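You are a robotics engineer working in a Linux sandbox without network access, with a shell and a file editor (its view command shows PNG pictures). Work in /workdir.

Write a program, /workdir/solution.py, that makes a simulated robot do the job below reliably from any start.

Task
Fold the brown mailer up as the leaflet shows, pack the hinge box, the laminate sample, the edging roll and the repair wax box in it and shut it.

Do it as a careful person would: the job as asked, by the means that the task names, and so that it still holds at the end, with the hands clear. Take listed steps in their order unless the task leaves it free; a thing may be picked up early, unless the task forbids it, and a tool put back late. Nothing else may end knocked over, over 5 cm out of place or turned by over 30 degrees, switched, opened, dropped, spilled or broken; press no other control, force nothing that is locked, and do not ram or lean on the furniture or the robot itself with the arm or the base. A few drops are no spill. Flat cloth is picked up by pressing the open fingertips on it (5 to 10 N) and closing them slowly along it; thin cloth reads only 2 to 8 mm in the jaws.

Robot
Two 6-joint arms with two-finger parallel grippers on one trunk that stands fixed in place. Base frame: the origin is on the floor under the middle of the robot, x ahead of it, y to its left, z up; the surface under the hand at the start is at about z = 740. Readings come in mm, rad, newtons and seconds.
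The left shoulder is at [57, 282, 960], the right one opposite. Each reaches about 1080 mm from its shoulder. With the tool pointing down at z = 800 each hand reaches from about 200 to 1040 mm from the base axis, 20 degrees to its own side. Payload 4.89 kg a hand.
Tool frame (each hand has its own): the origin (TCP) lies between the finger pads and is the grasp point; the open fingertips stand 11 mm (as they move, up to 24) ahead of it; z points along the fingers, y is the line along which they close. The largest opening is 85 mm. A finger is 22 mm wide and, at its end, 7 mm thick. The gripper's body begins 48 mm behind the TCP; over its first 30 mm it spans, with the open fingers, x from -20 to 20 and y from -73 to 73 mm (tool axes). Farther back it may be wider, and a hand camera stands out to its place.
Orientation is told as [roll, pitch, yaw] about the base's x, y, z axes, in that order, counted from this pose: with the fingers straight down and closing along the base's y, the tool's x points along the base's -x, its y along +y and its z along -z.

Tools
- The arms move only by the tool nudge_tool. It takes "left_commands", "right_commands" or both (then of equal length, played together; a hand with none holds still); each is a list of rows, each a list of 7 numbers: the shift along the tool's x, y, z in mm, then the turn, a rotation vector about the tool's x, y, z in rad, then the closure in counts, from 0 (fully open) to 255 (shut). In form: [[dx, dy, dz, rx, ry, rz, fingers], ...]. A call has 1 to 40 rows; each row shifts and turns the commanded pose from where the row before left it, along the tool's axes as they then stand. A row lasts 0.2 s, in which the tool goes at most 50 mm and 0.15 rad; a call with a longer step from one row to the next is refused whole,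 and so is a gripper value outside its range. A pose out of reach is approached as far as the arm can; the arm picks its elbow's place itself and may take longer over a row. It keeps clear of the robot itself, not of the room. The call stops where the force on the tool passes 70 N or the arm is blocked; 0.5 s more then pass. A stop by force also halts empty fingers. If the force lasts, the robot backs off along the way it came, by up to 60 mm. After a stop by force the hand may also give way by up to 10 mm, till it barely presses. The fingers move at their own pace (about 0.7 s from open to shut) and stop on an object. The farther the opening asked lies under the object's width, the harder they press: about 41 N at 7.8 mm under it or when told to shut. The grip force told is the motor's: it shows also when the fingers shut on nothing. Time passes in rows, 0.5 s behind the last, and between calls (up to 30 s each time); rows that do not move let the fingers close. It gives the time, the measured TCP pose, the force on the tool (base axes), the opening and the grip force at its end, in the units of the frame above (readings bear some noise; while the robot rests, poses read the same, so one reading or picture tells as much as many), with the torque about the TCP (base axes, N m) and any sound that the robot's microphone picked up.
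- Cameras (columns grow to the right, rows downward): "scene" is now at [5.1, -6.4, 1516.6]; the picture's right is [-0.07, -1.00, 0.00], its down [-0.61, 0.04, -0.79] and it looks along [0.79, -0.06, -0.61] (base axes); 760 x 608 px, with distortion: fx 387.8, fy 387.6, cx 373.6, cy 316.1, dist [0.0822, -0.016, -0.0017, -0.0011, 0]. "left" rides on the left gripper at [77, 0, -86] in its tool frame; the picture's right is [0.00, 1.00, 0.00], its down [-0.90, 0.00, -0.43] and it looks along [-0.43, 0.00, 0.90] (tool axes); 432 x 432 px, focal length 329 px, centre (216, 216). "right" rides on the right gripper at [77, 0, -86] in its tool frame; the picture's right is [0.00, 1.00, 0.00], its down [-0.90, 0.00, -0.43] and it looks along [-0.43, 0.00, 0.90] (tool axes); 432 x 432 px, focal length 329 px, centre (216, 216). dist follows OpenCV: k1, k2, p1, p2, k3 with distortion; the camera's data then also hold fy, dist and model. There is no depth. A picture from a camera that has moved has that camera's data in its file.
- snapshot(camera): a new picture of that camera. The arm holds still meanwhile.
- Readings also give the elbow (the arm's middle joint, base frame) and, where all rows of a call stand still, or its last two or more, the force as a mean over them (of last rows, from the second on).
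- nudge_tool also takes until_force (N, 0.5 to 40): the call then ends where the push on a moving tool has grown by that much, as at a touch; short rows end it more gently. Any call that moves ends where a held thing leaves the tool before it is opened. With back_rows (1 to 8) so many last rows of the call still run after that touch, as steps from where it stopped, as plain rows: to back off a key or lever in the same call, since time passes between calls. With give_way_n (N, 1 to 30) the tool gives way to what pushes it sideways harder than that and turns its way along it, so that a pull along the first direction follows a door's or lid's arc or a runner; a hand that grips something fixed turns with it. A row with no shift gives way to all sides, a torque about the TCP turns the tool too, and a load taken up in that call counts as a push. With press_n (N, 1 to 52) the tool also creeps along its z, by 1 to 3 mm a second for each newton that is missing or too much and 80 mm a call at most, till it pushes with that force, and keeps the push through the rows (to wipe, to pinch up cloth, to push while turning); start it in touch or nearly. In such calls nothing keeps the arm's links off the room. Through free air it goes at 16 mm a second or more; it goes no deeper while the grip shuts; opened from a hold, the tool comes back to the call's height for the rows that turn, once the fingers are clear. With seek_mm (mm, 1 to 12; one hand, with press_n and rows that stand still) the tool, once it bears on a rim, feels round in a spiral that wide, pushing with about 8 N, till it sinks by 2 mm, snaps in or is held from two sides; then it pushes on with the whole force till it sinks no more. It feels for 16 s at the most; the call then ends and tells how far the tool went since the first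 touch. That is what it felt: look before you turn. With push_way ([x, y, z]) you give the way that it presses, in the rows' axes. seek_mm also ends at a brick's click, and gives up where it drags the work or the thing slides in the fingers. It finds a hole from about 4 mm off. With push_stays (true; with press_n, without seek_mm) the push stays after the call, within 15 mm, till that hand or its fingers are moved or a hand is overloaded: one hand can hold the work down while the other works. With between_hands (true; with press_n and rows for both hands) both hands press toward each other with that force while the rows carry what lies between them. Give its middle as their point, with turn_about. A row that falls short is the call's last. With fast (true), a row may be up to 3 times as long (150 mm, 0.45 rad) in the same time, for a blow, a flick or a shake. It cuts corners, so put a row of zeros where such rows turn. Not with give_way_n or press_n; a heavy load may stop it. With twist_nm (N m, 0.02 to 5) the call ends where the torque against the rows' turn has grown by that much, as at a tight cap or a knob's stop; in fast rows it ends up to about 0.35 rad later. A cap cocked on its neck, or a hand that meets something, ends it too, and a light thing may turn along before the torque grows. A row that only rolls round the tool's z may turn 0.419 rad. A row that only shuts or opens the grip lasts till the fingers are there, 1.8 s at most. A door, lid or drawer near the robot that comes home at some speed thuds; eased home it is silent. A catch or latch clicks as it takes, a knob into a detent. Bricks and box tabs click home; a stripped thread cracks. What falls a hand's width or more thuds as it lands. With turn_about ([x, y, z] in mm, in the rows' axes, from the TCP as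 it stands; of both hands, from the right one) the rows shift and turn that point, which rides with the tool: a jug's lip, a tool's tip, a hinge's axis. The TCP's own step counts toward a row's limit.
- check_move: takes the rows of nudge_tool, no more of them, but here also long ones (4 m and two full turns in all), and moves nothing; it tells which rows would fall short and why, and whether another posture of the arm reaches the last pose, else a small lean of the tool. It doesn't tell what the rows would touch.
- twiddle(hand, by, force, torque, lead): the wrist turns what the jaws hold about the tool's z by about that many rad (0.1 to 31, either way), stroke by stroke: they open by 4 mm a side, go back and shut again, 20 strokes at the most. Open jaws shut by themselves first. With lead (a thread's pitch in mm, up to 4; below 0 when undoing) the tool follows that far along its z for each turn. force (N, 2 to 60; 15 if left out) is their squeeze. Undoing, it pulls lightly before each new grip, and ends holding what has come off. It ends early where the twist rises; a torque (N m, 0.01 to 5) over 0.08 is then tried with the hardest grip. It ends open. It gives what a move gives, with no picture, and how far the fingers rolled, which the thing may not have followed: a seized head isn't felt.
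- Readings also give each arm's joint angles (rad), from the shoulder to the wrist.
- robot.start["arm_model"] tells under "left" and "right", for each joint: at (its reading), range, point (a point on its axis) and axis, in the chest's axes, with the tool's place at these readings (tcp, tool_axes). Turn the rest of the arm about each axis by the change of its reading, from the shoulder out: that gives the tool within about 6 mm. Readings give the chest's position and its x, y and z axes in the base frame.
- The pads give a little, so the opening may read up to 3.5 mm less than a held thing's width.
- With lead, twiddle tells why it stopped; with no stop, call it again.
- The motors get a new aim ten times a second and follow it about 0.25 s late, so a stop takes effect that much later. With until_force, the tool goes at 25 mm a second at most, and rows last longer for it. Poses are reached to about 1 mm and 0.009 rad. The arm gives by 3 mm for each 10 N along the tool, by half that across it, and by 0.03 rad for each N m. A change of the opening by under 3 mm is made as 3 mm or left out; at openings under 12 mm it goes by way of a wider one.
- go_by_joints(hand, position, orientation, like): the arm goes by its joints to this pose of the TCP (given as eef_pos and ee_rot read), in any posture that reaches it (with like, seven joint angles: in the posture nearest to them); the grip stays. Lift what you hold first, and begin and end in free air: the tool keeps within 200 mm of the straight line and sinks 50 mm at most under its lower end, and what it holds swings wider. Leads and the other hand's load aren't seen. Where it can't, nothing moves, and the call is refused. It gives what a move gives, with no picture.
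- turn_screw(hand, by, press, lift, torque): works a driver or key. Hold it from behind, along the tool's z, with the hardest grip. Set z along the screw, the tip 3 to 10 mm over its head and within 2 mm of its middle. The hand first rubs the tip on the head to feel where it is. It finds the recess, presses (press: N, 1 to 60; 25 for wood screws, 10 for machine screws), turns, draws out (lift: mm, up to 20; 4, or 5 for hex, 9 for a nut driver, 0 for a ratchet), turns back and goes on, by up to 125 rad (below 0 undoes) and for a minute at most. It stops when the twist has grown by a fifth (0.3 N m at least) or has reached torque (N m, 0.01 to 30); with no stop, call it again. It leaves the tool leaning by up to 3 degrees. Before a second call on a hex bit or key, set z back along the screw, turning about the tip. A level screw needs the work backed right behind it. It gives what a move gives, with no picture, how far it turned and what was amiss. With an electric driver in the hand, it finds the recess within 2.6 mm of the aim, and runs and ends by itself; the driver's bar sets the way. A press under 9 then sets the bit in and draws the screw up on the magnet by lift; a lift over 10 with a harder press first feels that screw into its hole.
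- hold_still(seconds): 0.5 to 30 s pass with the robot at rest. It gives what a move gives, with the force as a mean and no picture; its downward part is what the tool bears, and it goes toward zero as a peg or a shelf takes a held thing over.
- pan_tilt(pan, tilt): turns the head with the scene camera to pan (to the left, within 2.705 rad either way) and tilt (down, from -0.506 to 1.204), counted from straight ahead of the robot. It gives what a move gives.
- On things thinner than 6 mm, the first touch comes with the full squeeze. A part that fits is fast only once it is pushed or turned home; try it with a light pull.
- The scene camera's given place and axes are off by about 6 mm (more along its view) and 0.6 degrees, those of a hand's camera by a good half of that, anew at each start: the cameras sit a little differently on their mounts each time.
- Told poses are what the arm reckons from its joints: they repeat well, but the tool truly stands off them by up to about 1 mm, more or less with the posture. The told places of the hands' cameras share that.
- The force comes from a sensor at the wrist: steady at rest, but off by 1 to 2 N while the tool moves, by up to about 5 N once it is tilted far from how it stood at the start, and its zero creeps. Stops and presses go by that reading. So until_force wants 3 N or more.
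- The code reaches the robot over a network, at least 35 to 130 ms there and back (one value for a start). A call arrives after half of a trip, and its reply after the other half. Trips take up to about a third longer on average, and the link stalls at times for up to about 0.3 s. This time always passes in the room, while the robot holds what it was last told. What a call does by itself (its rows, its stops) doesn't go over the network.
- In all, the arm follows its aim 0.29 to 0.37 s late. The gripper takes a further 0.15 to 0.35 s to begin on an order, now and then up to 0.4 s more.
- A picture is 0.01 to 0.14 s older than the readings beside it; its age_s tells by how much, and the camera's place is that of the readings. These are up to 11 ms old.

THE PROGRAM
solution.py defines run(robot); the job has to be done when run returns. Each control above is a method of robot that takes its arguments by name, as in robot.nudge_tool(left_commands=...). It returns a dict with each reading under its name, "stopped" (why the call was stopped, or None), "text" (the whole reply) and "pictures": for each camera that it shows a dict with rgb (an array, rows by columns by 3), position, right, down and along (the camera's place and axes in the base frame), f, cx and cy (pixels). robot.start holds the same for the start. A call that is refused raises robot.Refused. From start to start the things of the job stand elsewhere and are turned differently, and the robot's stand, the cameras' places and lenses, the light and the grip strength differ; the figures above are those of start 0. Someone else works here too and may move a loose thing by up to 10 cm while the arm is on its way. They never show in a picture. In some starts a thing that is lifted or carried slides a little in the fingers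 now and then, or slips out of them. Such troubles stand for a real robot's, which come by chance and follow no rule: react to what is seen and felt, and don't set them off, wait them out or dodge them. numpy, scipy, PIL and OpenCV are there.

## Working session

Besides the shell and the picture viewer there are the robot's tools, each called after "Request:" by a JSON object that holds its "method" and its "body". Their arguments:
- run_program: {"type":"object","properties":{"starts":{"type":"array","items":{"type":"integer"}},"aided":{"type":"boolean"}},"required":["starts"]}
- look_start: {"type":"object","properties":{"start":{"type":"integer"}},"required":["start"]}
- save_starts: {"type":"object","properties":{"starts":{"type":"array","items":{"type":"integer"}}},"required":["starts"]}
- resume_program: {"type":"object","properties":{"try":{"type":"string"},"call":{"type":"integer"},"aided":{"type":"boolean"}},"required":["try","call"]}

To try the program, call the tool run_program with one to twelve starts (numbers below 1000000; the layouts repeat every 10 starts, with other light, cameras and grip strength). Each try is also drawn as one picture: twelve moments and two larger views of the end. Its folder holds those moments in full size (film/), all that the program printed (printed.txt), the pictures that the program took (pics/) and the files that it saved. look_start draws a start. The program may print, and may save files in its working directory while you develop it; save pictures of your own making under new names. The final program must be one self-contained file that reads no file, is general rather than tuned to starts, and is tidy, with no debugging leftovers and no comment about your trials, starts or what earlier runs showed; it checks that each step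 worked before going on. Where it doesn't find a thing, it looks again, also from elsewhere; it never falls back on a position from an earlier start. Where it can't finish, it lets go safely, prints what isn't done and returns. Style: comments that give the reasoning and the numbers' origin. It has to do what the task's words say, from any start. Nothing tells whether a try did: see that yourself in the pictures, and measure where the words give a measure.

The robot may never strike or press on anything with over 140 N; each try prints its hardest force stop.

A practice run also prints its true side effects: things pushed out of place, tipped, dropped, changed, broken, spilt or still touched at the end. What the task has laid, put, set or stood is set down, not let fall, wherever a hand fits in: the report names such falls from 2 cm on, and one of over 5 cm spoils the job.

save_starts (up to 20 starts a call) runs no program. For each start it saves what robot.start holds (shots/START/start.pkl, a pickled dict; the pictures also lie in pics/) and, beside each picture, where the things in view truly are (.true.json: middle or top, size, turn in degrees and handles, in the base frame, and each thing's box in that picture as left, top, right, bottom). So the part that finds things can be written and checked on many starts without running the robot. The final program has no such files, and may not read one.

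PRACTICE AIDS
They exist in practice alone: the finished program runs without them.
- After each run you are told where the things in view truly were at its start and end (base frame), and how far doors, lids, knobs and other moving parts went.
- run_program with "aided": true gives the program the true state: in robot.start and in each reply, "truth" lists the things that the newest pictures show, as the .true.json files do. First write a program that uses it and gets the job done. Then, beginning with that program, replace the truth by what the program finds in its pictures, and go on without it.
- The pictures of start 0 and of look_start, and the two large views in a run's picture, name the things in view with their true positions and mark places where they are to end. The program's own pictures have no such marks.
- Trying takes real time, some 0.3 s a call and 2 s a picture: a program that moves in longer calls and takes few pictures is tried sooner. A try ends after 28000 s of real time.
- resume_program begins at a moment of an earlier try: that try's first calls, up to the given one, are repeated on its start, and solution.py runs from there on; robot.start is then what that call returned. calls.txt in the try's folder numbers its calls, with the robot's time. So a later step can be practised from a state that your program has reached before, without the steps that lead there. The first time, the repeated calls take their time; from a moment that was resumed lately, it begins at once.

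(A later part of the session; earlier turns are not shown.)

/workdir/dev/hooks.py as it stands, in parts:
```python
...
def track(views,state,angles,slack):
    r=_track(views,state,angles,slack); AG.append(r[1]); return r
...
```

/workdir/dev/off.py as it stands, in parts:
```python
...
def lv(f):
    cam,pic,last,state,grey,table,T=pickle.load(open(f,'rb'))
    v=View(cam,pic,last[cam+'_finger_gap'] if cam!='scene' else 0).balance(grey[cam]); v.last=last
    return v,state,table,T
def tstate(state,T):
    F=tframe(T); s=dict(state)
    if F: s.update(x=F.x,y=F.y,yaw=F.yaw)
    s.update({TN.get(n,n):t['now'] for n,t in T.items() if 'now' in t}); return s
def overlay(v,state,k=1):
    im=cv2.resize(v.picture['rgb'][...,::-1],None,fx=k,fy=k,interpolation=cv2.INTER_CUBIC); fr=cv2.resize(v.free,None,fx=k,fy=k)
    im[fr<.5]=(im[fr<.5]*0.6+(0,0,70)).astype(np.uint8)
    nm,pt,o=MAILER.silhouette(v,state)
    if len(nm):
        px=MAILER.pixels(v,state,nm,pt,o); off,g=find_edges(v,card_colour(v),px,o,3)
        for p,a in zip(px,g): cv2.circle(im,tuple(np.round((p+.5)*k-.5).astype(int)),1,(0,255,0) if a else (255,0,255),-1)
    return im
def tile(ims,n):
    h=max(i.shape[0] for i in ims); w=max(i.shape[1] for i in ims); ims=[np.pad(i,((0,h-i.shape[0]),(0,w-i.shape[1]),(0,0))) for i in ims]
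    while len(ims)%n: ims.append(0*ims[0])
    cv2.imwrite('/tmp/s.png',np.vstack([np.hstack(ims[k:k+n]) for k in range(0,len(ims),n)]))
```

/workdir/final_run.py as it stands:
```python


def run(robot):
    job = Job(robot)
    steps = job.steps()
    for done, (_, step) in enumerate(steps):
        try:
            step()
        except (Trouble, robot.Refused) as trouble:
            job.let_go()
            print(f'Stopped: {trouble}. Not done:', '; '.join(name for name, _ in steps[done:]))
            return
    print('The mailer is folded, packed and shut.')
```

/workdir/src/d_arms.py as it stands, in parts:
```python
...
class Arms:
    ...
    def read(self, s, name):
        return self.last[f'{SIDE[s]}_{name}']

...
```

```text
truly, at the end (base frame, mm): brown mailer left wall top middle [654.0, 125.0, 804.0], turned to 92.9 degrees (shut 90.0, open 0.0); brown mailer right wall top middle [656.0, -75.0, 804.0], turned to 92.7 degrees (shut 90.0, open 0.0); brown mailer left outer wall middle [654.0, 128.0, 773.0], turned to 89.6 degrees (shut 90.0, open 0.0); brown mailer right outer wall middle [656.0, -79.0, 773.0], turned to 89.6 degrees (shut 90.0, open 0.0); brown mailer left lid wing middle [654.0, 116.0, 779.0], turned to 91.7 degrees (shut 90.0, open 0.0); brown mailer right lid wing middle [656.0, -66.0, 779.0], turned to 91.9 degrees (shut 90.0, open 0.0); brown mailer left inner wall middle [654.0, 121.0, 773.0], turned to 86.5 degrees (shut 90.0, open 0.0); brown mailer right inner wall middle [656.0, -71.0, 773.0], turned to 86.6 degrees (shut 90.0, open 0.0); brown mailer lid middle [655.0, 25.0, 802.0], turned to 91.3 degrees (shut 90.0, open 0.0); brown mailer tuck flap middle [593.0, 24.0, 772.0], turned to 88.3 degrees (shut 90.0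, open 0.0); brown mailer front wall middle [590.0, 24.0, 773.0], turned to 89.5 degrees (shut 90.0, open 0.0); brown mailer back wall middle [718.0, 26.0, 773.0], turned to 90.9 degrees (shut 90.0, open 0.0); leaflet middle [1052.0, 395.0, 873.0], turned -91.0 degrees
truly, parts that move: brown mailer left front ear turns from 90 (shut) to 0 (open) degrees: -0 at the start, -78.9 to 158.5 on the way, 89.6 at the end; brown mailer left inner wall turns from 90 (shut) to 0 (open) degrees: 0 at the start, 0 to 114.5 on the way, 86.5 at the end; brown mailer left wall top turns from 90 (shut) to 0 (open) degrees: 0 at the start, 0 to 94.2 on the way, 92.9 at the end; brown mailer left outer wall turns from 90 (shut) to 0 (open) degrees: 0 at the start, 0 to 90.4 on the way, 89.6 at the end; brown mailer right front ear turns from 90 (shut) to 0 (open) degrees: -0 at the start, -76.8 to 158.3 on the way, 89.6 at the end; brown mailer front wall turns from 90 (shut) to 0 (open) degrees: 0 at the start, -1.9 to 161.6 on the way, 89.5 at the end; brown mailer left back ear turns from 90 (shut) to 0 (open) degrees: 0 at the start, -78.9 to 158.7 on the way, 89.6 at the end; brown mailer right wall top turns from 90 (shut) to 0 (open) degrees: 0 at the start, 0 to 94.1 on the way, 92.7 at the end
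done 734.6

start 26: the program ran to its end; ended at 768 s after 434 calls; force stops 0; side effects: none; picture: runs/055_start26/film.png
truly, at the start (base frame, mm): brown mailer middle [717.0, 27.0, 741.0], turned -103.0 degrees; hinge box middle [700.0, 378.0, 749.0], turned 67.0 degrees; brown mailer inside top [721.0, 26.0, 743.0], turned -103.0 degrees; laminate sample middle [778.0, -335.0, 749.0], turned 136.0 degrees; edging roll middle [846.0, -241.0, 749.0], turned 57.0 degrees; repair wax box middle [884.0, 230.0, 748.0], turned 13.0 degrees; brown mailer right inner wall middle [670.0, -172.0, 741.0], turned to 0.0 degrees (shut 90.0, open 0.0); brown mailer right wall top middle [678.0, -139.0, 741.0], turned to 0.0 degrees (shut 90.0, open 0.0); brown mailer right front ear middle [596.0, -77.0, 741.0], turned to -0.0 degrees (shut 90.0, open 0.0); brown mailer right outer wall middle [686.0, -105.0, 741.0], turned to 0.0 degrees (shut 90.0, open 0.0); brown mailer left inner wall middle [764.0, 225.0, 741.0], turned to 0.0 degrees (shut 90.0, open 0.0); brown mailer right back ear middle [779.0, -120.0, 741.0], turned to 0.0 degrees (shut 90.0, open 0.0); brown mailer left wall top middle [756.0, 192.0, 741.0], turned to 0.0 degrees (shut 90.0, open 0.0); brown mailer left front ear middle [655.0, 173.0, 741.0], turned to -0.0 degrees (shut 90.0, open 0.0); brown mailer left outer wall middle [748.0, 158.0, 741.0], turned to 0.0 degrees (shut 90.0, open 0.0); brown mailer front wall middle [624.0, 49.0, 741.0], turned to 0.0 degrees (shut 90.0, open 0.0)
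truly, at the end (base frame, mm): brown mailer right wall top middle [657.0, -78.0, 804.0], turned to 92.7 degrees (shut 90.0, open 0.0); brown mailer left wall top middle [655.0, 122.0, 804.0], turned to 91.5 degrees (shut 90.0, open 0.0); brown mailer right outer wall middle [657.0, -81.0, 773.0], turned to 89.6 degrees (shut 90.0, open 0.0); brown mailer left outer wall middle [655.0, 126.0, 773.0], turned to 89.6 degrees (shut 90.0, open 0.0); brown mailer right lid wing middle [656.0, -69.0, 779.0], turned to 92.6 degrees (shut 90.0, open 0.0); brown mailer right inner wall middle [657.0, -74.0, 773.0], turned to 86.6 degrees (shut 90.0, open 0.0); brown mailer left lid wing middle [655.0, 114.0, 779.0], turned to 91.7 degrees (shut 90.0, open 0.0); brown mailer left inner wall middle [655.0, 119.0, 773.0], turned to 87.8 degrees (shut 90.0, open 0.0); brown mailer lid middle [656.0, 22.0, 803.0], turned to 90.4 degrees (shut 90.0, open 0.0); brown mailer tuck flap middle [594.0, 22.0, 773.0], turned to 89.2 degrees (shut 90.0, open 0.0); brown mailer front wall middle [591.0, 22.0, 773.0], turned to 89.2 degrees (shut 90.0, open 0.0); brown mailer back wall middle [719.0, 23.0, 773.0], turned to 91.2 degrees (shut 90.0, open 0.0); leaflet middle [1053.0, 398.0, 873.0], turned -91.0 degrees
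truly, parts that move: brown mailer right inner wall turns from 90 (shut) to 0 (open) degrees: 0 at the start, 0 to 102.3 on the way, 86.6 at the end; brown mailer right wall top turns from 90 (shut) to 0 (open) degrees: 0 at the start, 0 to 94.4 on the way, 92.7 at the end; brown mailer right front ear turns from 90 (shut) to 0 (open) degrees: -0 at the start, -76.2 to 159.4 on the way, 89.6 at the end; brown mailer right outer wall turns from 90 (shut) to 0 (open) degrees: 0 at the start, 0 to 90.4 on the way, 89.6 at the end; brown mailer left inner wall turns from 90 (shut) to 0 (open) degrees: 0 at the start, 0 to 111.3 on the way, 87.8 at the end; brown mailer right back ear turns from 90 (shut) to 0 (open) degrees: 0 at the start, -78.9 to 155.4 on the way, 89.6 at the end; brown mailer left wall top turns from 90 (shut) to 0 (open) degrees: 0 at the start, 0 to 93.9 on the way, 91.5 at the end; brown mailer left front ear turns from 90 (shut) to 0 (open) degrees: -0 at the start, -78.9 to 158.3 on the way, 89.6 at the end
done 768.3

start 27: the program ran to its end; ended at 688 s after 373 calls; force stops 0; side effects: none; picture: runs/055_start27/film.png
truly, at the start (base frame, mm): brown mailer middle [734.0, 18.0, 741.0], turned -83.0 degrees; hinge box middle [859.0, 376.0, 749.0], turned -54.0 degrees; brown mailer inside top [738.0, 19.0, 743.0], turned -83.0 degrees; laminate sample middle [687.0, -276.0, 749.0], turned 160.0 degrees; edging roll middle [808.0, -338.0, 749.0], turned 38.0 degrees; repair wax box middle [718.0, 317.0, 748.0], turned -7.0 degrees; brown mailer right front ear middle [656.0, -121.0, 741.0], turned to -0.0 degrees (shut 90.0, open 0.0); brown mailer left inner wall middle [710.0, 221.0, 741.0], turned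 to 0.0 degrees (shut 90.0, open 0.0); brown mailer left wall top middle [714.0, 187.0, 741.0], turned to 0.0 degrees (shut 90.0, open 0.0); brown mailer left outer wall middle [718.0, 152.0, 741.0], turned to 0.0 degrees (shut 90.0, open 0.0); brown mailer left front ear middle [625.0, 135.0, 741.0], turned to -0.0 degrees (shut 90.0, open 0.0); brown mailer front wall middle [639.0, 7.0, 741.0], turned to 0.0 degrees (shut 90.0, open 0.0); brown mailer right wall top middle [754.0, -151.0, 741.0], turned to 0.0 degrees (shut 90.0, open 0.0); brown mailer right inner wall middle [758.0, -185.0, 741.0], turned to 0.0 degrees (shut 90.0, open 0.0); brown mailer right outer wall middle [750.0, -116.0, 741.0], turned to 0.0 degrees (shut 90.0, open 0.0); brown mailer left back ear middle [812.0, 157.0, 741.0], turned to 0.0 degrees (shut 90.0, open 0.0)
truly, at the end (base frame, mm): brown mailer left wall top middle [649.0, 117.0, 804.0], turned to 91.9 degrees (shut 90.0, open 0.0); brown mailer right wall top middle [656.0, -83.0, 804.0], turned to 92.9 degrees (shut 90.0, open 0.0); brown mailer right outer wall middle [656.0, -87.0, 773.0], turned to 89.6 degrees (shut 90.0, open 0.0); brown mailer left outer wall middle [649.0, 120.0, 773.0], turned to 89.6 degrees (shut 90.0, open 0.0); brown mailer left lid wing middle [649.0, 107.0, 779.0], turned to 92.8 degrees (shut 90.0, open 0.0); brown mailer right lid wing middle [656.0, -74.0, 779.0], turned to 93.5 degrees (shut 90.0, open 0.0); brown mailer right inner wall middle [656.0, -80.0, 773.0], turned to 86.4 degrees (shut 90.0, open 0.0); brown mailer left inner wall middle [649.0, 113.0, 773.0], turned to 87.5 degrees (shut 90.0, open 0.0); brown mailer lid middle [653.0, 17.0, 802.0], turned to 90.9 degrees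 (shut 90.0, open 0.0); brown mailer tuck flap middle [591.0, 15.0, 772.0], turned to 88.7 degrees (shut 90.0, open 0.0); brown mailer front wall middle [588.0, 14.0, 773.0], turned to 89.2 degrees (shut 90.0, open 0.0); brown mailer back wall middle [716.0, 19.0, 773.0], turned to 91.2 degrees (shut 90.0, open 0.0)
truly, parts that move: brown mailer right front ear turns from 90 (shut) to 0 (open) degrees: -0 at the start, -76.5 to 159.3 on the way, 89.6 at the end; brown mailer left inner wall turns from 90 (shut) to 0 (open) degrees: 0 at the start, 0 to 110.8 on the way, 87.5 at the end; brown mailer left wall top turns from 90 (shut) to 0 (open) degrees: 0 at the start, 0 to 94.1 on the way, 91.9 at the end; brown mailer left outer wall turns from 90 (shut) to 0 (open) degrees: 0 at the start, 0 to 90.4 on the way, 89.6 at the end; brown mailer left front ear turns from 90 (shut) to 0 (open) degrees: -0 at the start, -78.9 to 159.6 on the way, 89.6 at the end; brown mailer front wall turns from 90 (shut) to 0 (open) degrees: 0 at the start, -2 to 161.8 on the way, 89.2 at the end; brown mailer right wall top turns from 90 (shut) to 0 (open) degrees: 0 at the start, 0 to 94.6 on the way, 92.9 at the end; brown mailer right inner wall turns from 90 (shut) to 0 (open) degrees: 0 at the start, 0 to 105.1 on the way, 86.4 at the end
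done 687.8

start 28: the program ran to its end; ended at 943 s after 501 calls; force stops 0; side effects: none; picture: runs/055_start28/film.png
truly, at the start (base frame, mm): brown mailer middle [877.0, -80.0, 741.0], turned 132.0 degrees; hinge box middle [694.0, 195.0, 749.0], turned 69.0 degrees; brown mailer inside top [874.0, -83.0, 743.0], turned 132.0 degrees; laminate sample middle [847.0, -392.0, 749.0], turned -133.0 degrees; edging roll middle [740.0, -442.0, 749.0], turned 10.0 degrees; repair wax box middle [801.0, 174.0, 748.0], turned 15.0 degrees; brown mailer tuck flap middle [667.0, -266.0, 741.0], turned to -0.0 degrees (shut 90.0, open 0.0); brown mailer lid middle [735.0, -206.0, 741.0], turned to 0.0 degrees (shut 90.0, open 0.0); brown mailer right inner wall middle [741.0, 73.0, 741.0], turned to 0.0 degrees (shut 90.0, open 0.0); brown mailer right lid wing middle [657.0, -120.0, 741.0], turned to 0.0 degrees (shut 90.0, open 0.0); brown mailer right wall top middle [764.0, 47.0, 741.0], turned to 0.0 degrees (shut 90.0, open 0.0); brown mailer left lid wing middle [810.0, -293.0, 741.0], turned to 0.0 degrees (shut 90.0, open 0.0); brown mailer right back ear middle [721.0, -46.0, 741.0], turned to 0.0 degrees (shut 90.0, open 0.0); brown mailer right outer wall middle [787.0, 21.0, 741.0], turned to 0.0 degrees (shut 90.0, open 0.0); brown mailer right front ear middle [862.0, 78.0, 741.0], turned to -0.0 degrees (shut 90.0, open 0.0); brown mailer back wall middle [805.0, -144.0, 741.0], turned to -0.0 degrees (shut 90.0, open 0.0)
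truly, at the end (base frame, mm): brown mailer middle [656.0, -75.0, 741.0], turned -90.0 degrees; hinge box middle [692.0, -33.0, 752.0], turned -89.0 degrees; brown mailer inside top [660.0, -75.0, 743.0], turned -90.0 degrees; laminate sample middle [695.0, -123.0, 752.0], turned -89.0 degrees; edging roll middle [636.0, -109.0, 752.0], turned 12.0 degrees; repair wax box middle [637.0, -28.0, 751.0], turned 92.0 degrees; brown mailer left wall top middle [656.0, 25.0, 804.0], turned to 91.8 degrees (shut 90.0, open 0.0); brown mailer right wall top middle [657.0, -176.0, 804.0], turned to 91.5 degrees (shut 90.0, open 0.0); brown mailer left outer wall middle [656.0, 28.0, 773.0], turned to 89.6 degrees (shut 90.0, open 0.0); brown mailer right outer wall middle [657.0, -179.0, 773.0], turned to 89.6 degrees (shut 90.0, open 0.0); brown mailer left inner wall middle [656.0, 21.0, 773.0], turned to 87.5 degrees (shut 90.0, open 0.0); brown mailer left lid wing middle [656.0, 15.0, 779.0], turned to 94.0 degrees (shut 90.0, open 0.0); brown mailer right lid wing middle [658.0, -166.0, 779.0], turned to 92.7 degrees (shut 90.0, open 0.0); brown mailer right inner wall middle [657.0, -172.0, 773.0], turned to 87.9 degrees (shut 90.0, open 0.0); brown mailer lid middle [657.0, -75.0, 802.0], turned to 91.5 degrees (shut 90.0, open 0.0); brown mailer tuck flap middle [595.0, -76.0, 772.0], turned to 88.1 degrees (shut 90.0, open 0.0)
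truly, parts that move: brown mailer tuck flap turns from 90 (shut) to 0 (open) degrees: -0 at the start, -0 to 110.9 on the way, 88.1 at the end; brown mailer lid turns from 90 (shut) to 0 (open) degrees: 0 at the start, -51.3 to 91.5 on the way, 91.5 at the end; brown mailer right inner wall turns from 90 (shut) to 0 (open) degrees: 0 at the start, 0 to 109.3 on the way, 87.9 at the end; brown mailer right lid wing turns from 90 (shut) to 0 (open) degrees: 0 at the start, -23.3 to 159.8 on the way, 92.7 at the end; brown mailer right wall top turns from 90 (shut) to 0 (open) degrees: 0 at the start, 0 to 93.9 on the way, 91.5 at the end; brown mailer left lid wing turns from 90 (shut) to 0 (open) degrees: 0 at the start, 0 to 162.1 on the way, 94 at the end; brown mailer right back ear turns from 90 (shut) to 0 (open) degrees: 0 at the start, -78.9 to 156 on the way, 89.6 at the end; brown mailer right outer wall turns from 90 (shut) to 0 (open) degrees: 0 at the start, 0 to 90.5 on the way, 89.6 at the end
done 943.2

start 29: the program ran to its end; ended at 73 s after 59 calls; force stops 0; side effects: none; picture: runs/055_start29/film.png
truly, at the start (base frame, mm): brown mailer middle [774.0, -227.0, 741.0], turned 7.0 degrees; hinge box middle [718.0, 123.0, 749.0], turned -128.0 degrees; brown mailer inside top [773.0, -223.0, 743.0], turned 7.0 degrees; laminate sample middle [825.0, -482.0, 749.0], turned 9.0 degrees; edging roll middle [711.0, -457.0, 749.0], turned -171.0 degrees; repair wax box middle [764.0, 251.0, 748.0], turned 131.0 degrees; brown mailer left lid wing middle [634.0, -53.0, 741.0], turned to 0.0 degrees (shut 90.0, open 0.0); brown mailer tuck flap middle [738.0, 50.0, 741.0], turned to -0.0 degrees (shut 90.0, open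 0.0); brown mailer left front ear middle [658.0, -337.0, 741.0], turned to -0.0 degrees (shut 90.0, open 0.0); brown mailer left inner wall middle [571.0, -253.0, 741.0], turned to -0.0 degrees (shut 90.0, open 0.0); brown mailer lid middle [749.0, -39.0, 741.0], turned to 0.0 degrees (shut 90.0, open 0.0); brown mailer left wall top middle [605.0, -249.0, 741.0], turned to -0.0 degrees (shut 90.0, open 0.0); brown mailer left outer wall middle [640.0, -244.0, 741.0], turned to -0.0 degrees (shut 90.0, open 0.0); brown mailer left back ear middle [634.0, -150.0, 741.0], turned to 0.0 degrees (shut 90.0, open 0.0); brown mailer front wall middle [786.0, -322.0, 741.0], turned to 0.0 degrees (shut 90.0, open 0.0); brown mailer back wall middle [761.0, -132.0, 741.0], turned to -0.0 degrees (shut 90.0, open 0.0)
truly, at the end (base frame, mm): brown mailer middle [774.0, -227.0, 741.0], turned 7.0 degrees; hinge box middle [695.0, 179.0, 749.0], turned -128.0 degrees; brown mailer inside top [773.0, -223.0, 743.0], turned 7.0 degrees; laminate sample middle [825.0, -482.0, 749.0], turned 9.0 degrees; edging roll middle [693.0, -559.0, 749.0], turned -171.0 degrees; repair wax box middle [764.0, 251.0, 748.0], turned 131.0 degrees; brown mailer left front ear middle [658.0, -337.0, 741.0], turned to -0.0 degrees (shut 90.0, open 0.0); brown mailer left inner wall middle [571.0, -253.0, 741.0], turned to -0.0 degrees (shut 90.0, open 0.0)
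truly, parts that move: brown mailer left lid wing turns from 90 (shut) to 0 (open) degrees: 0 at the start, 0 to 0 on the way, 0 at the end; brown mailer tuck flap turns from 90 (shut) to 0 (open) degrees: -0 at the start, -0 to -0 on the way, -0 at the end; brown mailer left front ear turns from 90 (shut) to 0 (open) degrees: -0 at the start, -0 to -0 on the way, -0 at the end; brown mailer left inner wall turns from 90 (shut) to 0 (open) degrees: -0 at the start, -0 to -0 on the way, -0 at the end; brown mailer lid turns from 90 (shut) to 0 (open) degrees: 0 at the start, 0 to 0 on the way, 0 at the end; brown mailer left wall top turns from 90 (shut) to 0 (open) degrees: -0 at the start, -0 to -0 on the way, -0 at the end; brown mailer left outer wall turns from 90 (shut) to 0 (open) degrees: -0 at the start, -0 to -0 on the way, -0 at the end; brown mailer left back ear turns from 90 (shut) to 0 (open) degrees: 0 at the start, 0 to 0 on the way, 0 at the end
TROUBLE lay there is no free place for the laminate sample
```

```bash
cd /workdir && F='s/ (lbe|lfe|rbe|rfe|bw|fw|l|rlw)=[-0-9\/]+//g; s/ R\[[^]]*\]F\[[^]]*\] \|/ |/'; sed -n '/#### step lroll/,/Traceback/p' runs/055_start20/log.txt | sed -E "$F" | cut -c1-130 | sed -n '7,32p'; echo; for s in 20 21 22 23 24 25 26 27 28; do echo -n "$s: "; grep -E "click" runs/055_start$s/log.txt | grep -v Trouble | sed -E 's/ \|.*TEXT//' | cut -c1-90 | awk '{printf "%s %s ", $1,$2}'; grep -E "## look \[[0-9]+, " runs/055_start$s/log.txt | cut -c1-60 | tr '\n' ' '; echo; done; grep "##" runs/055_start29/log.txt | cut -c1-150
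```

```text
154 t=276 ## look [213] frame err [0.6, -0.3] 0.2 at [-4.4, -4.9] 0.3 liw=5/4 low=87/88 lwt=5/5
155 roll_side:1260 L[-86,-21,66]F[-1,-1,4]g56/0 | [0,0,1]y-1 liw=27 low=90 lwt=66
156 roll_side:1262 L[-98,-8,16]F[-1,-1,2]g14/2 | [0,0,1]y-1 liw=105 low=90 lwt=69
157 lower:1273 L[-98,8,21]F[-1,-3,0]g14/3 | [0,0,1]y-1 liw=108 low=90 lwt=66
158 lower:1273 L[-101,9,21]F[0,-1,0]g10/3 | [0,0,1]y-1 liw=113 low=90 lwt=67
159 lower:1273 L[-100,8,14]F[-5,-5,38]g10/4 | [0,0,1]y-1 liw=110 low=90 lwt=69
160 lower:1273 L[-99,8,13]F[-10,-3,38]g14/0 | [0,0,1]y-1 liw=108 low=90 lwt=70
161 lower:1273 L[-98,9,21]F[1,0,-1]g15/0 | [0,0,1]y-1 liw=110 low=90 lwt=69
162 lower:1273 L[-101,8,21]F[0,-2,0]g9/13 | [0,0,1]y-1 liw=114 low=90 lwt=66
163 lower:1273 L[-101,9,15]F[-3,-3,39]g10/12 | [0,0,1]y-1 liw=112 low=90 lwt=68
164 lower:1273 L[-99,8,13]F[-12,-5,38]g15/0 | [0,0,1]y-1 liw=110 low=90 lwt=69
165 lower:1273 L[-98,9,21]F[2,0,-3]g15/2 | [0,0,1]y-1 liw=108 low=90 lwt=66
166 lower:1273 L[-100,9,21]F[1,-1,0]g10/2 | [0,1,1]y-1 liw=115 low=90 lwt=65 TEXT ['stopped in row 3 (left hand): the held thing l
167 lower:1273 | [0,1,1]y-1 liw=114 low=90 lwt=65
168 lower:1273 L[-100,8,22]F[1,0,-2]g10/2 | [0,1,1]y-1 liw=115 low=90 lwt=65
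169 lower:1273 L[-100,7,14]F[-4,-5,36]g10/4 | [0,1,1]y-1 liw=111 low=90 lwt=68
170 lower:1273 L[-99,6,13]F[-9,-3,35]g15/0 | [0,1,1]y-1 liw=110 low=90 lwt=69
171 lower:1273 L[-98,7,22]F[1,1,-2]g15/2 | [0,1,1]y-1 liw=109 low=90 lwt=64
172 lower:1273 L[-100,7,22]F[-1,0,-1]g9/15 | [0,1,1]y-1 liw=116 low=90 lwt=64
173 lower:1273 L[-100,8,15]F[-6,-3,37]g10/14 | [0,0,1]y-1 liw=112 low=90 lwt=68
174 lower:1273 L[-99,6,13]F[-10,-3,36]g14/0 | [0,0,1]y-1 liw=110 low=90 lwt=69
Traceback (most recent call last):

20: 
21: 158 lower:1273 
22: 169 lower:1273 212 lower:1273 
23: 162 lower:1273 195 lower:1273 
24: 
25: 183 lower:1273 215 lower:1273 
26: 189 lower:1273 222 lower:1273 
27: 138 lower:1273 171 lower:1273 
28: 246 lower:1273 281 lower:1273 
#### step survey after call 0
4 t=2 ## locate_blank table [550.7, -127.4] frame err [2.1, -3.5] -0.4 at [99.6, 183.0] 97.5
13 t=16 ## calibrate table [550.7, -127.4] frame err [-0.8, 0.1] -0.3 at [99.8, 182.9] 97.4
13 ## survey edgin [-90, -220, 9] err [-0.6, 0.1] 0 tilt 0 misfit 0.9 
13 ## survey hinge [-11, 354, 9] err [3.1, -0.8] 1.4 tilt 0 misfit 1.4 
13 ## survey repai [51, 476, 8] err [0.7, -0.0] -1.8 tilt 0 misfit 1.1 
13 ## survey lamin [20, -259, 9] err [-3.1, 0.4] -1.4 tilt 0 misfit 1.2 
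#### step lay after call 13
## way [[768.0, -188.0, 7.0], [775.0, -249.0, 7.0], [775.0, -249.0, -90.0], [655.0, -129.0, -90.0]]
16 ## spot edgin edgin [-90, -220, 9] err [1.2, 0.3] 0 tilt 0 misfit 1.0 
19 ## spot edgin edgin [-90, -220, 9] err [2.3, 0.3] 0 tilt 0 misfit 1.7 
33 t=40 ## locate_blank table [575.2, -129.4] frame err [-0.6, 0.3] -0.3 at [97.6, 158.5] 97.4
36 ## spot hinge hinge [-11, 354, 9] err [1.4, 0.2] -0.0 tilt 0 misfit 0.4 
39 ## spot hinge hinge [-11, 354, 9] err [1.4, 0.2] -0.0 tilt 0 misfit 0.6 
53 t=66 ## locate_blank table [575.2, -129.4] frame err [-0.5, 0.4] -0.3 at [97.6, 158.5] 97.4
```

```bash
cd /workdir && grep -n "^TABLE_SIZE" src/*.py; cat > /tmp/e4.py <<'EOF'
exec(open('/workdir/dev/off.py').read())
ims=[]
for r in ('055_start21','055_start24'):
    fs=sorted(glob.glob(f'runs/{r}/v*.pkl'))[-2:]
    L=[lv(f) for f in fs]; state=L[0][1]; views=[l[0] for l in L]; ts=tstate(state,L[-1][3])
    print(r,[track([v],state,{},4)[1] for v in views],track(views,state,{},4)[1],track(views,state,{},15)[1])
    for v in views:
        im=overlay(v,ts); ims.append(im if v.camera!='scene' else cv2.resize(im[200:416,250:466],None,fx=2,fy=2))
tile(ims,4)
EOF
python3 /tmp/e4.py; grep -h "## look" runs/055_start2*/log.txt | sed -E 's/.*look \[([0-9, ]+)\].*/\1/' | sort -n | head -12 | tr '\n' ';'; grep "#### step lroll" runs/055_start20/log.txt
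```

```text
src/b_see.py:8:TABLE_SIZE = (600, 1200)
055_start21 [6, 186] 171 186
055_start24 [4, 145] 147 147
157;157;158;165;166;167;172;174;182;183;184;188;#### step lroll after call 146
```

View /tmp/s.png

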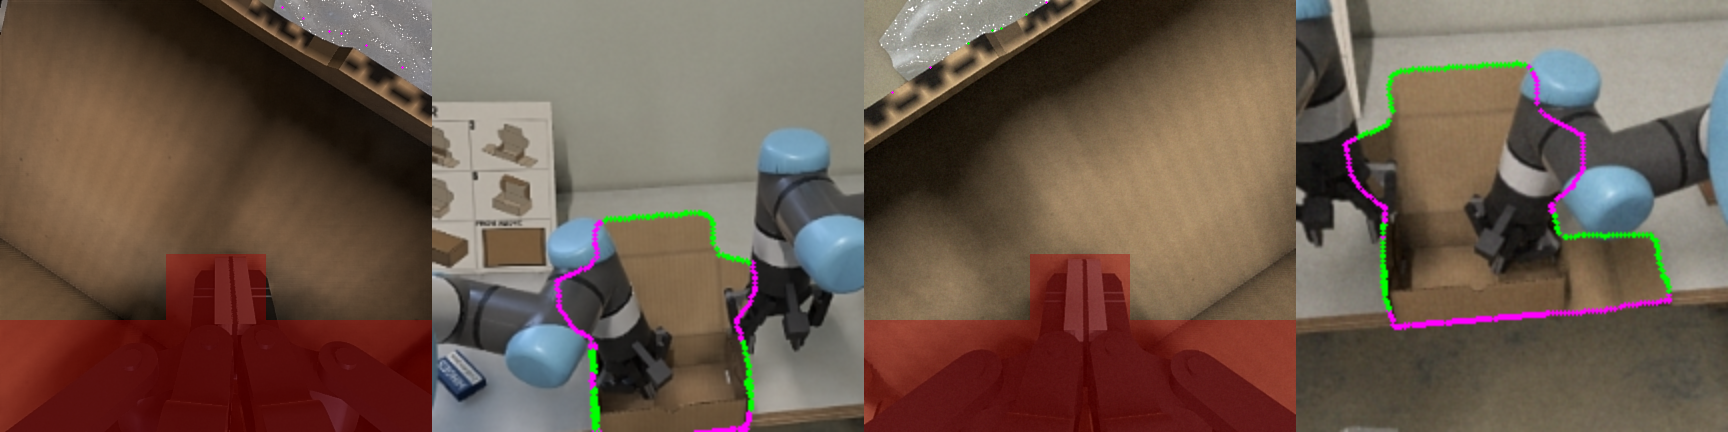

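```bash
cd /workdir && wc -l src/*.py final_run.py && cat src/f_fold.py
```

```text
  105 src/a_geo.py
  243 src/b_see.py
  142 src/c_find.py
  175 src/d_arms.py
  330 src/e_lay.py
  308 src/f_fold.py
  183 src/g_pack.py
  233 src/h_shut.py
   13 final_run.py
 1732 total


# ---------------------------------------------------------------- folding the tray
# A crease springs back to about 0.57 of the angle it was held at for a few seconds, and it can
# go no further than 162 degrees. So whatever is to stand at 90 is folded right over first.
# One hand always presses the base onto the table while the other folds.

# From 135 degrees on, a long wall's ears wedge on the flat side walls and are bent backward.
# Taken fast, that jolts the holding hand; so these angles follow each other closely.
FOLD_OVER = (130, *range(134, 160, 2), 164, 172, 180)


def behind_panel(F, crease, out, angle, radius, R, along, clear=0.0):
    """Shut fingertips on the outer face of a panel that lay along `out` and is raised by angle."""
    direction, normal = out * cosd(angle) + W * sind(angle), out * sind(angle) - W * cosd(angle)
    return F.pose(np.add(crease, along) + direction * radius
                  + normal * (standoff(normal, R) + clear), R)


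def back_wall_way(F, angle):
    """The finger lifts wall and lid together, then moves down onto the wall to fold it over."""
    R = ori(180, lin(angle, (95, 135), (50, 42)), lin(angle, (90, 115), (0, 55)))
    return behind_panel(F, (0, 64, 1.5), V, angle, lin(angle, (105, 122), (135, 50)), R,
                        U * lin(angle, (95, 130), (72, 40)),
                        lin(angle, (0, 60, 90, 100, 120), (0, 0, 5, 5, 0)))


def front_wall_way(F, s, angle):
    R = ori(-90, lin(angle, (20, 90), (45, 25)), az(s, lin(angle, (20, 90), (-90, -40))))
    return behind_panel(F, (0, -64, 1.5), -V, angle, 47, R, s * 32 * U)


def ear_way(F, s, end, angle):
    """An ear of the back (end = 1) or front (-1) wall, which stands, swung about its upright crease.
    The hand twists and leans as it goes, to keep its body off the lid and the other hand."""
    if end > 0:
        R = ori(az(s, lin(angle, (30, 100), (0, -70))), lin(angle, (60, 130), (35, 25)),
                az(s, lin(angle, (-50, 0, 90, 130), (20, 0, -50, -80))))
    else:
        R = ori(az(s, lin(angle, (0, 120), (-90, -20))), 15, az(s, lin(angle, (60, 140), (-20, 50))))
    direction = np.array([s * cosd(angle), -end * sind(angle), 0])
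    normal = np.array([s * sind(angle), end * cosd(angle), 0])
    return F.pose((100 * s, 64 * end, 26) + lin(angle, (-55, -20), (66, 44)) * direction
                  + normal * standoff(normal, R), R)


def side_wall_way(F, s, angle):
    """The side of the fingers, slanting up from the table's edge, under the outer wall's front."""
    k = 1.5 + 15.5 * cosd(angle) + 9 * sind(angle)
    p = (s * (103.4 + 52 * cosd(angle) + k * sind(angle)), -65.5,
         1.5 + 52 * sind(angle) - k * cosd(angle))
    return F.pose(p, ori(-90, 45, az(s, lin(angle, (30, 90), (-90, -55)))), (0, 0, 16.1))


def inner_wall_way(F, s, angle, gap):
    """The back of the inner finger on the inner wall, which turns about the 6.8 mm wide top."""
    radius = lin(angle, (0, 90), (46, 44)) + 6.8
    p = (s * (103.4 - radius * sind(angle) + 1.5 * cosd(angle)), -22,
         64.4 + radius * cosd(angle) + 1.5 * sind(angle))
    return F.pose(p, ori(), tips(gap, s * (gap / 2 + 7)))


def astride(F, s, gap, w, outer, v, lean=0):
    """Fingers astride the double wall, the outer pad at u = outer."""
    return (*F.pose((s * (outer - max(gap, 10) / 2), v, w), ori(-90, lean, -90), tips(gap)), gap)


class Tray(Bench):
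    def look(self, eyes, angles=None):
        """Finds the mailer again in new pictures from these hands and the head (0)."""
        views = [self.view(s) for s in eyes]
        for slack in (4, 15):
            state, agree = track(views, self.state, angles or {}, slack)
            # Over 100 points of the outline agree in each view when the fit is right.
            if agree > 60 * len(views):
                self.state = state
                return views
        raise Trouble('the mailer does not look as it should')

    def insist(self, s, step, *args):
        """Up to three goes at a step of hand s, which raises Trouble unless it worked."""
        for goes_left in (2, 1, 0):
            try:
                return step(s, *args)
            except Trouble as trouble:
                if not goes_left:
                    raise
                print(f'Trying again: {trouble}.')
                self.arms.lift(s, 100)
                self.stand_by(s)
                self.look([s, 0])

    def check_fold(self, s, name, span, least):
        """Panel `name` should now stand square; `span` is where else it might be."""
        self.state[name] = 90
        self.look([s, 0], {name: span})
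        if self.state[name] < least:
            raise Trouble(f'the panel "{name}" stands at only {self.state[name]:.0f} degrees')

    def press_base(self, s, u, v, R, depth=20, gap=0):
        """Aims `depth` under the base; the arm gives about 1.8 N a mm, so that is 30 to 35 N."""
        F, low = self.frame, 3 + 11 * abs(R[2, 0]) + (7 + gap / 2) * abs(R[2, 1])
        self.arms.move(s, F.pose((u, v, low + 8), R, tips(gap)), step=30)
        self.arms.move(s, F.pose((u, v, low), R, tips(gap)),
                       F.pose((u, v - 0.2 * depth, low - depth), R, tips(gap)), step=5)
        if self.arms.force(s)[2] < 6:
            raise Trouble('the hand does not bear on the base')

    def hold_flat(self, s):
        """Leaning to its own side, clear of both long walls as they fold over."""
        R = ori(az(s, -95), 28, az(s, -14))
        self.arms.move(s, self.frame.pose((s * 70, 0, 110), R), gap=0)
        self.press_base(s, s * 32, 26, R)
        self.look([-s, 0])

    def hold_inside(self, s):
        """Nearly upright, between the ears that are already in."""
        R = ori(az(-s, -60), 15, az(-s, 185))
        self.arms.move(s, self.frame.pose((s * 45, 12, 120), R), gap=0)
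        self.press_base(s, s * 20, 12, R, 18)

    def stand_by(self, s):
        self.arms.move(s, self.frame.pose((s * 220, -10, 160), ori(-90, 20, az(s, 0))), rest=1)

    def change_hands(self, s):
        """Hand s takes over the holding."""
        self.arms.lift(-s, 110)
        self.stand_by(-s)
        self.realign(s)
        self.hold_inside(s)
        self.look([-s, 0])

    def realign(self, s):
        """Folding makes the mailer creep, but each side wall has to overhang the table by 15 mm or
        more. Two open fingertips on the base slide it back."""
        arms, F, home, R = self.arms, self.frame, self.workplace, ori()
        if -12 < F.x - home.x < 4 and abs(wrap(F.yaw - home.yaw)) < 2.5:
            return
        arms.move(s, (*F.pose((0, 0, 110), R, tips(FULL_GAP)), FULL_GAP))
        self.press_base(s, 0, 0, R, 9, FULL_GAP)
        self.state.update(x=home.x - 2, yaw=home.yaw)
        arms.move(s, self.frame.pose((0, -2, -6), R, tips(FULL_GAP)), step=4, rest=2)
        arms.lift(s, 110)
        self.look([-s, 0])

    def crease(self, s):
        """Presses a wall that is folded over down to its stop, and gives the crease time to set."""
        for _ in range(5):
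            if self.arms.height(s) < 24 or self.arms.force(s)[2] > 50:
                break
            self.arms.move(s, self.arms.shifted(s, -5 * W), step=5)
        self.arms.wait(4)

    def fold_back_wall(self):
        """Pressing on the overhanging front wall tips the blank over the table's edge like a
        seesaw. That lifts the lid, and the right hand slips under its wing."""
        arms, F, wide = self.arms, self.frame, tips(FULL_GAP)
        scoop, steep, flat = ori(180, 50, 0), ori(-90, 25, -90), ori(-90, 40, -90)
        arms.both({-1: [(*F.pose((0, -112, w), steep, wide), FULL_GAP) for w in (80, 14)],
                   1: [(*F.pose((175, 199, 130), scoop), 0)]})
        arms.move(-1, *[F.pose((0, v, w), steep, wide)
                        for v, w in ((-112, 7), (-111, -6), (-107, -20))], step=5)
        arms.move(1, *[F.pose((u, 199, w), scoop) for u, w in ((175, 55), (130, 13), (105, 13))],
                  step=15)
        arms.move(-1, F.pose((0, -111, -6), steep, wide), F.pose((0, -112, 15), steep, wide), step=5)
        arms.move(-1, F.pose((0, -100, 50), steep, wide), F.pose((0, -10, 45), flat, wide))
        arms.move(-1, F.pose((0, -10, 22), flat, wide), step=6)
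        self.press_base(-1, 0, -10, flat, gap=FULL_GAP)
        arms.move(1, F.pose((72, 199, 13), scoop), step=10)
        self.state.update({'back': 12, 'lid': 5, 'right wing': 55})
        self.look([0], {'back': (0, 15), 'right wing': (0, 60)})
        F = self.frame
        arms.move(1, *[back_wall_way(F, a)
                       for a in (*range(10, 100, 10), *range(100, 130, 5), *FOLD_OVER)], step=12)
        self.crease(1)
        arms.move(1, *[back_wall_way(F, a) for a in (170, 155, *range(140, 70, -10))], step=14)
        arms.move(1, arms.shifted(1, F.R @ (110, 10, 20)), step=25)
        arms.lift(-1, 90)
        arms.move(1, F.pose((220, 20, 200), scoop))
        self.stand_by(1)
        # Folding the wall right over has bent its ears, and the lid, backward.
        self.state.update({'back': 90, 'lid': -23, 'right wing': 33,
                           'left back ear': -44, 'right back ear': -44})
        self.look([1, 0], {'back': (0, 130), 'lid': (-40, 40), 'right wing': (0, 60)})

    def raise_back_wall(self):
        for _ in range(3):
            self.fold_back_wall()
            if self.state['back'] > 60:
                return
            self.state.update(dict.fromkeys(PANELS, 0))
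            self.lay_out()
        raise Trouble('the back wall did not come up')

    def fold_front_wall(self, s):
        """The finger comes up from under the table's edge. It goes down steeply, which keeps the
        wrist off the robot's trunk."""
        arms, F, R = self.arms, self.frame, ori(-90, 33, -90)
        arms.move(s, F.pose((s * 32, -146, 100), R), F.pose((s * 32, -143, -22), R),
                  F.pose((s * 32, -122, -25), ori(-90, 45, -90)), gap=0, step=30)
        arms.move(s, *[front_wall_way(F, s, a) for a in (-22, -10, *range(0, 121, 15), *FOLD_OVER)],
                  step=10)
        self.crease(s)
        arms.move(s, *[front_wall_way(F, s, a) for a in (170, 155, 140, 120, 100, 80)], step=10)
        arms.move(s, arms.shifted(s, F.R @ (0, -10, 70)), step=25)
        self.stand_by(s)
        self.state.update({'left front ear': -44, 'right front ear': -44})
        self.check_fold(s, 'front', (0, 130), 60)

    def fold_ear(self, s, end):
        """The finger comes in from the side, well behind the ear."""
        arms, F = self.arms, self.frame
        p, R = ear_way(F, s, end, -55)
        arms.move(s, (F.pose((s * 220, 0, 130), F.R.T @ R)[0], R), (p + F.R @ (s * 75, 0, 70), R), gap=0)
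        arms.move(s, *[(p + F.R @ (s * u, end * v, 0), R) for u, v in ((50, 8), (0, 8), (0, 0))], step=25)
        arms.move(s, *[ear_way(F, s, end, a) for a in (-40, -20, *range(0, 151, 15), 162)],
                  step=15, rest=10)
        arms.move(s, *[ear_way(F, s, end, a) for a in (140, 120, 100, 80)], step=25)
        arms.move(s, arms.shifted(s, F.R @ (s * 40, -15 * (end > 0), 80)))
        self.stand_by(s)
        self.check_fold(s, f"{SIDE[s]} {'back' if end > 0 else 'front'} ear", (-45, 100), 70)

    def square_walls(self, s):
        """Folding the ears leaves the long walls leaning out by 10 degrees, and the ears too high
        for the side walls to roll over. The back wall is pushed upright by the lid's wing."""
        arms, F, R, Q = self.arms, self.frame, ori(-90, 25, az(s, -60)), ori(-90, 40, az(s, 0))
        arms.move(s, F.pose((s * 70, -100, 100), R), F.pose((s * 60, -95, 48), R))
        arms.move(s, F.pose((s * 60, -73, 48), R), step=6, rest=2)
        lid, shift = panel_places(self.state)['lid']
        behind = F.local(lid @ (0, 245, 0) + shift)[1] + 22
        arms.move(s, F.pose((s * 60, -95, 48), R), F.pose((s * 100, -95, 110), R),
                  *[F.pose((s * u, v, w), Q) for u, v, w in ((215, 20, 150), (200, behind, 145),
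                                                             (118, behind, 140))])
        arms.move(s, F.pose((s * 118, 80, 148), Q), step=10)
        arms.move(s, F.pose((s * 118, 140, 140), Q), F.pose((s * 200, 140, 145), Q), step=15)
        arms.move(s, F.pose((s * 200, -40, 140), Q))
        self.stand_by(s)
        self.state.update(front=92, lid=-20)
        self.check_fold(s, 'back', (65, 95), 85)

    def bend_wing_back(self, s):
        """Folding the back wall by the lid leaves the wing bent into the inner wall's way."""
        arms, F, R = self.arms, self.frame, ori(-90, 15, az(s, -60))
        arms.move(s, F.pose((s * 135, 0, 150), R), F.pose((s * 128, 25, 112), R), gap=0)
        arms.move(s, F.pose((s * 128, 100, 104), R), step=12, rest=5)
        arms.move(s, F.pose((s * 128, 25, 112), R), step=20)
        self.state[SIDE[s] + ' wing'] = 0

    def roll_side(self, s):
        """Raises the outer wall, tips the inner wall over the ears with one finger, and closes the
        fingers astride both to bring it down."""
        arms, F = self.arms, self.frame
        p, R = side_wall_way(F, s, -8)
        arms.move(s, (p + F.R @ (0, -50, 110), R), (p + F.R @ (0, -40, 0), R), gap=0)
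        arms.move(s, (p, R), step=12)
        arms.move(s, *[side_wall_way(F, s, a) for a in (*np.linspace(-8, 50, 6), 60, 70, 80)], step=8)
        # The hand swings out to the side before it climbs, or its links would catch the wall's edge.
        arms.move(s, *[F.pose((s * u, v, w), ori(-90, lean, az(s, toward))) for u, v, w, lean, toward in (
            (122, -60, 46, 56, -45), (122, -57, 48, 56, -5), (122, -25, 52, 52, 0),
            (130, -22, 105, 28, 0), (142, -22, 112, 0, 0))], step=15)
        arms.move(s, gap=55, rest=1)
        self.state.update({f'{SIDE[s]} outer': 87, f'{SIDE[s]} top': 5, f'{SIDE[s]} inner': 5})
        self.look([s, -s, 0])
        F = self.frame
        arms.move(s, *[inner_wall_way(F, s, a, 55) for a in (0, 10, 20, 30, 45, 60, 75, 90)], step=8)
        arms.clicks = 0
        arms.move(s, *[astride(F, s, *a) for a in (
            (55, 56, 111, -22), (55, 42, 108, -22), (45, 32, 106, -18), (36, 22, 106, -12),
            (28, 17, 106, -8), (20, 17, 105.5, -8), (14, 17, 105.5, -8))], step=5, rest=1)

    def press_tabs(self, s):
        """Leant by 35 degrees, the gripper's palm meets the top of the wall when the fingertips are
        16 mm up. A light pinch of the 9.8 mm thick wall brings the two tabs over their slots, and
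        the palm presses with 35 N. Where the pinch jams them, they drop as the fingers open."""
        arms, F = self.arms, self.frame

        def lower(gap, w, **options):
            arms.move(s, astride(F, s, gap, w, 105.5, 8, 35), step=4, **options)

        for pinch in (8.5, 6.5, 9.5, 5):
            lower(15, 22)
            lower(pinch, 22, rest=2)
            lower(pinch, -2)
            lower(15, -2, rest=2)
            if arms.clicks >= 2:
                lower(15, -6, rest=3)
                self.state.update({f'{SIDE[s]} {name}': 90 for name in ('outer', 'top', 'inner')})
                return lower(pinch, 15)
        raise Trouble(f'the tabs of the {SIDE[s]} wall did not click home')

    def slide_in(self, s):
        """With the wall still pinched, draws the tray wholly onto the table."""
        arms, F = self.arms, self.frame
        arms.lift(-s, 110)
        self.stand_by(-s)
        shift = self.table[0] + 75 - F.x
        arms.move(s, arms.shifted(s, shift * U), step=8)
        self.state['x'] += shift

    def lock_side(self, s, last):
        self.roll_side(s)
        self.press_tabs(s)
        if last:
            self.slide_in(s)
        self.arms.move(s, gap=24)
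        self.arms.lift(s, 100)
        self.stand_by(s)
        self.look([s, 0])
```

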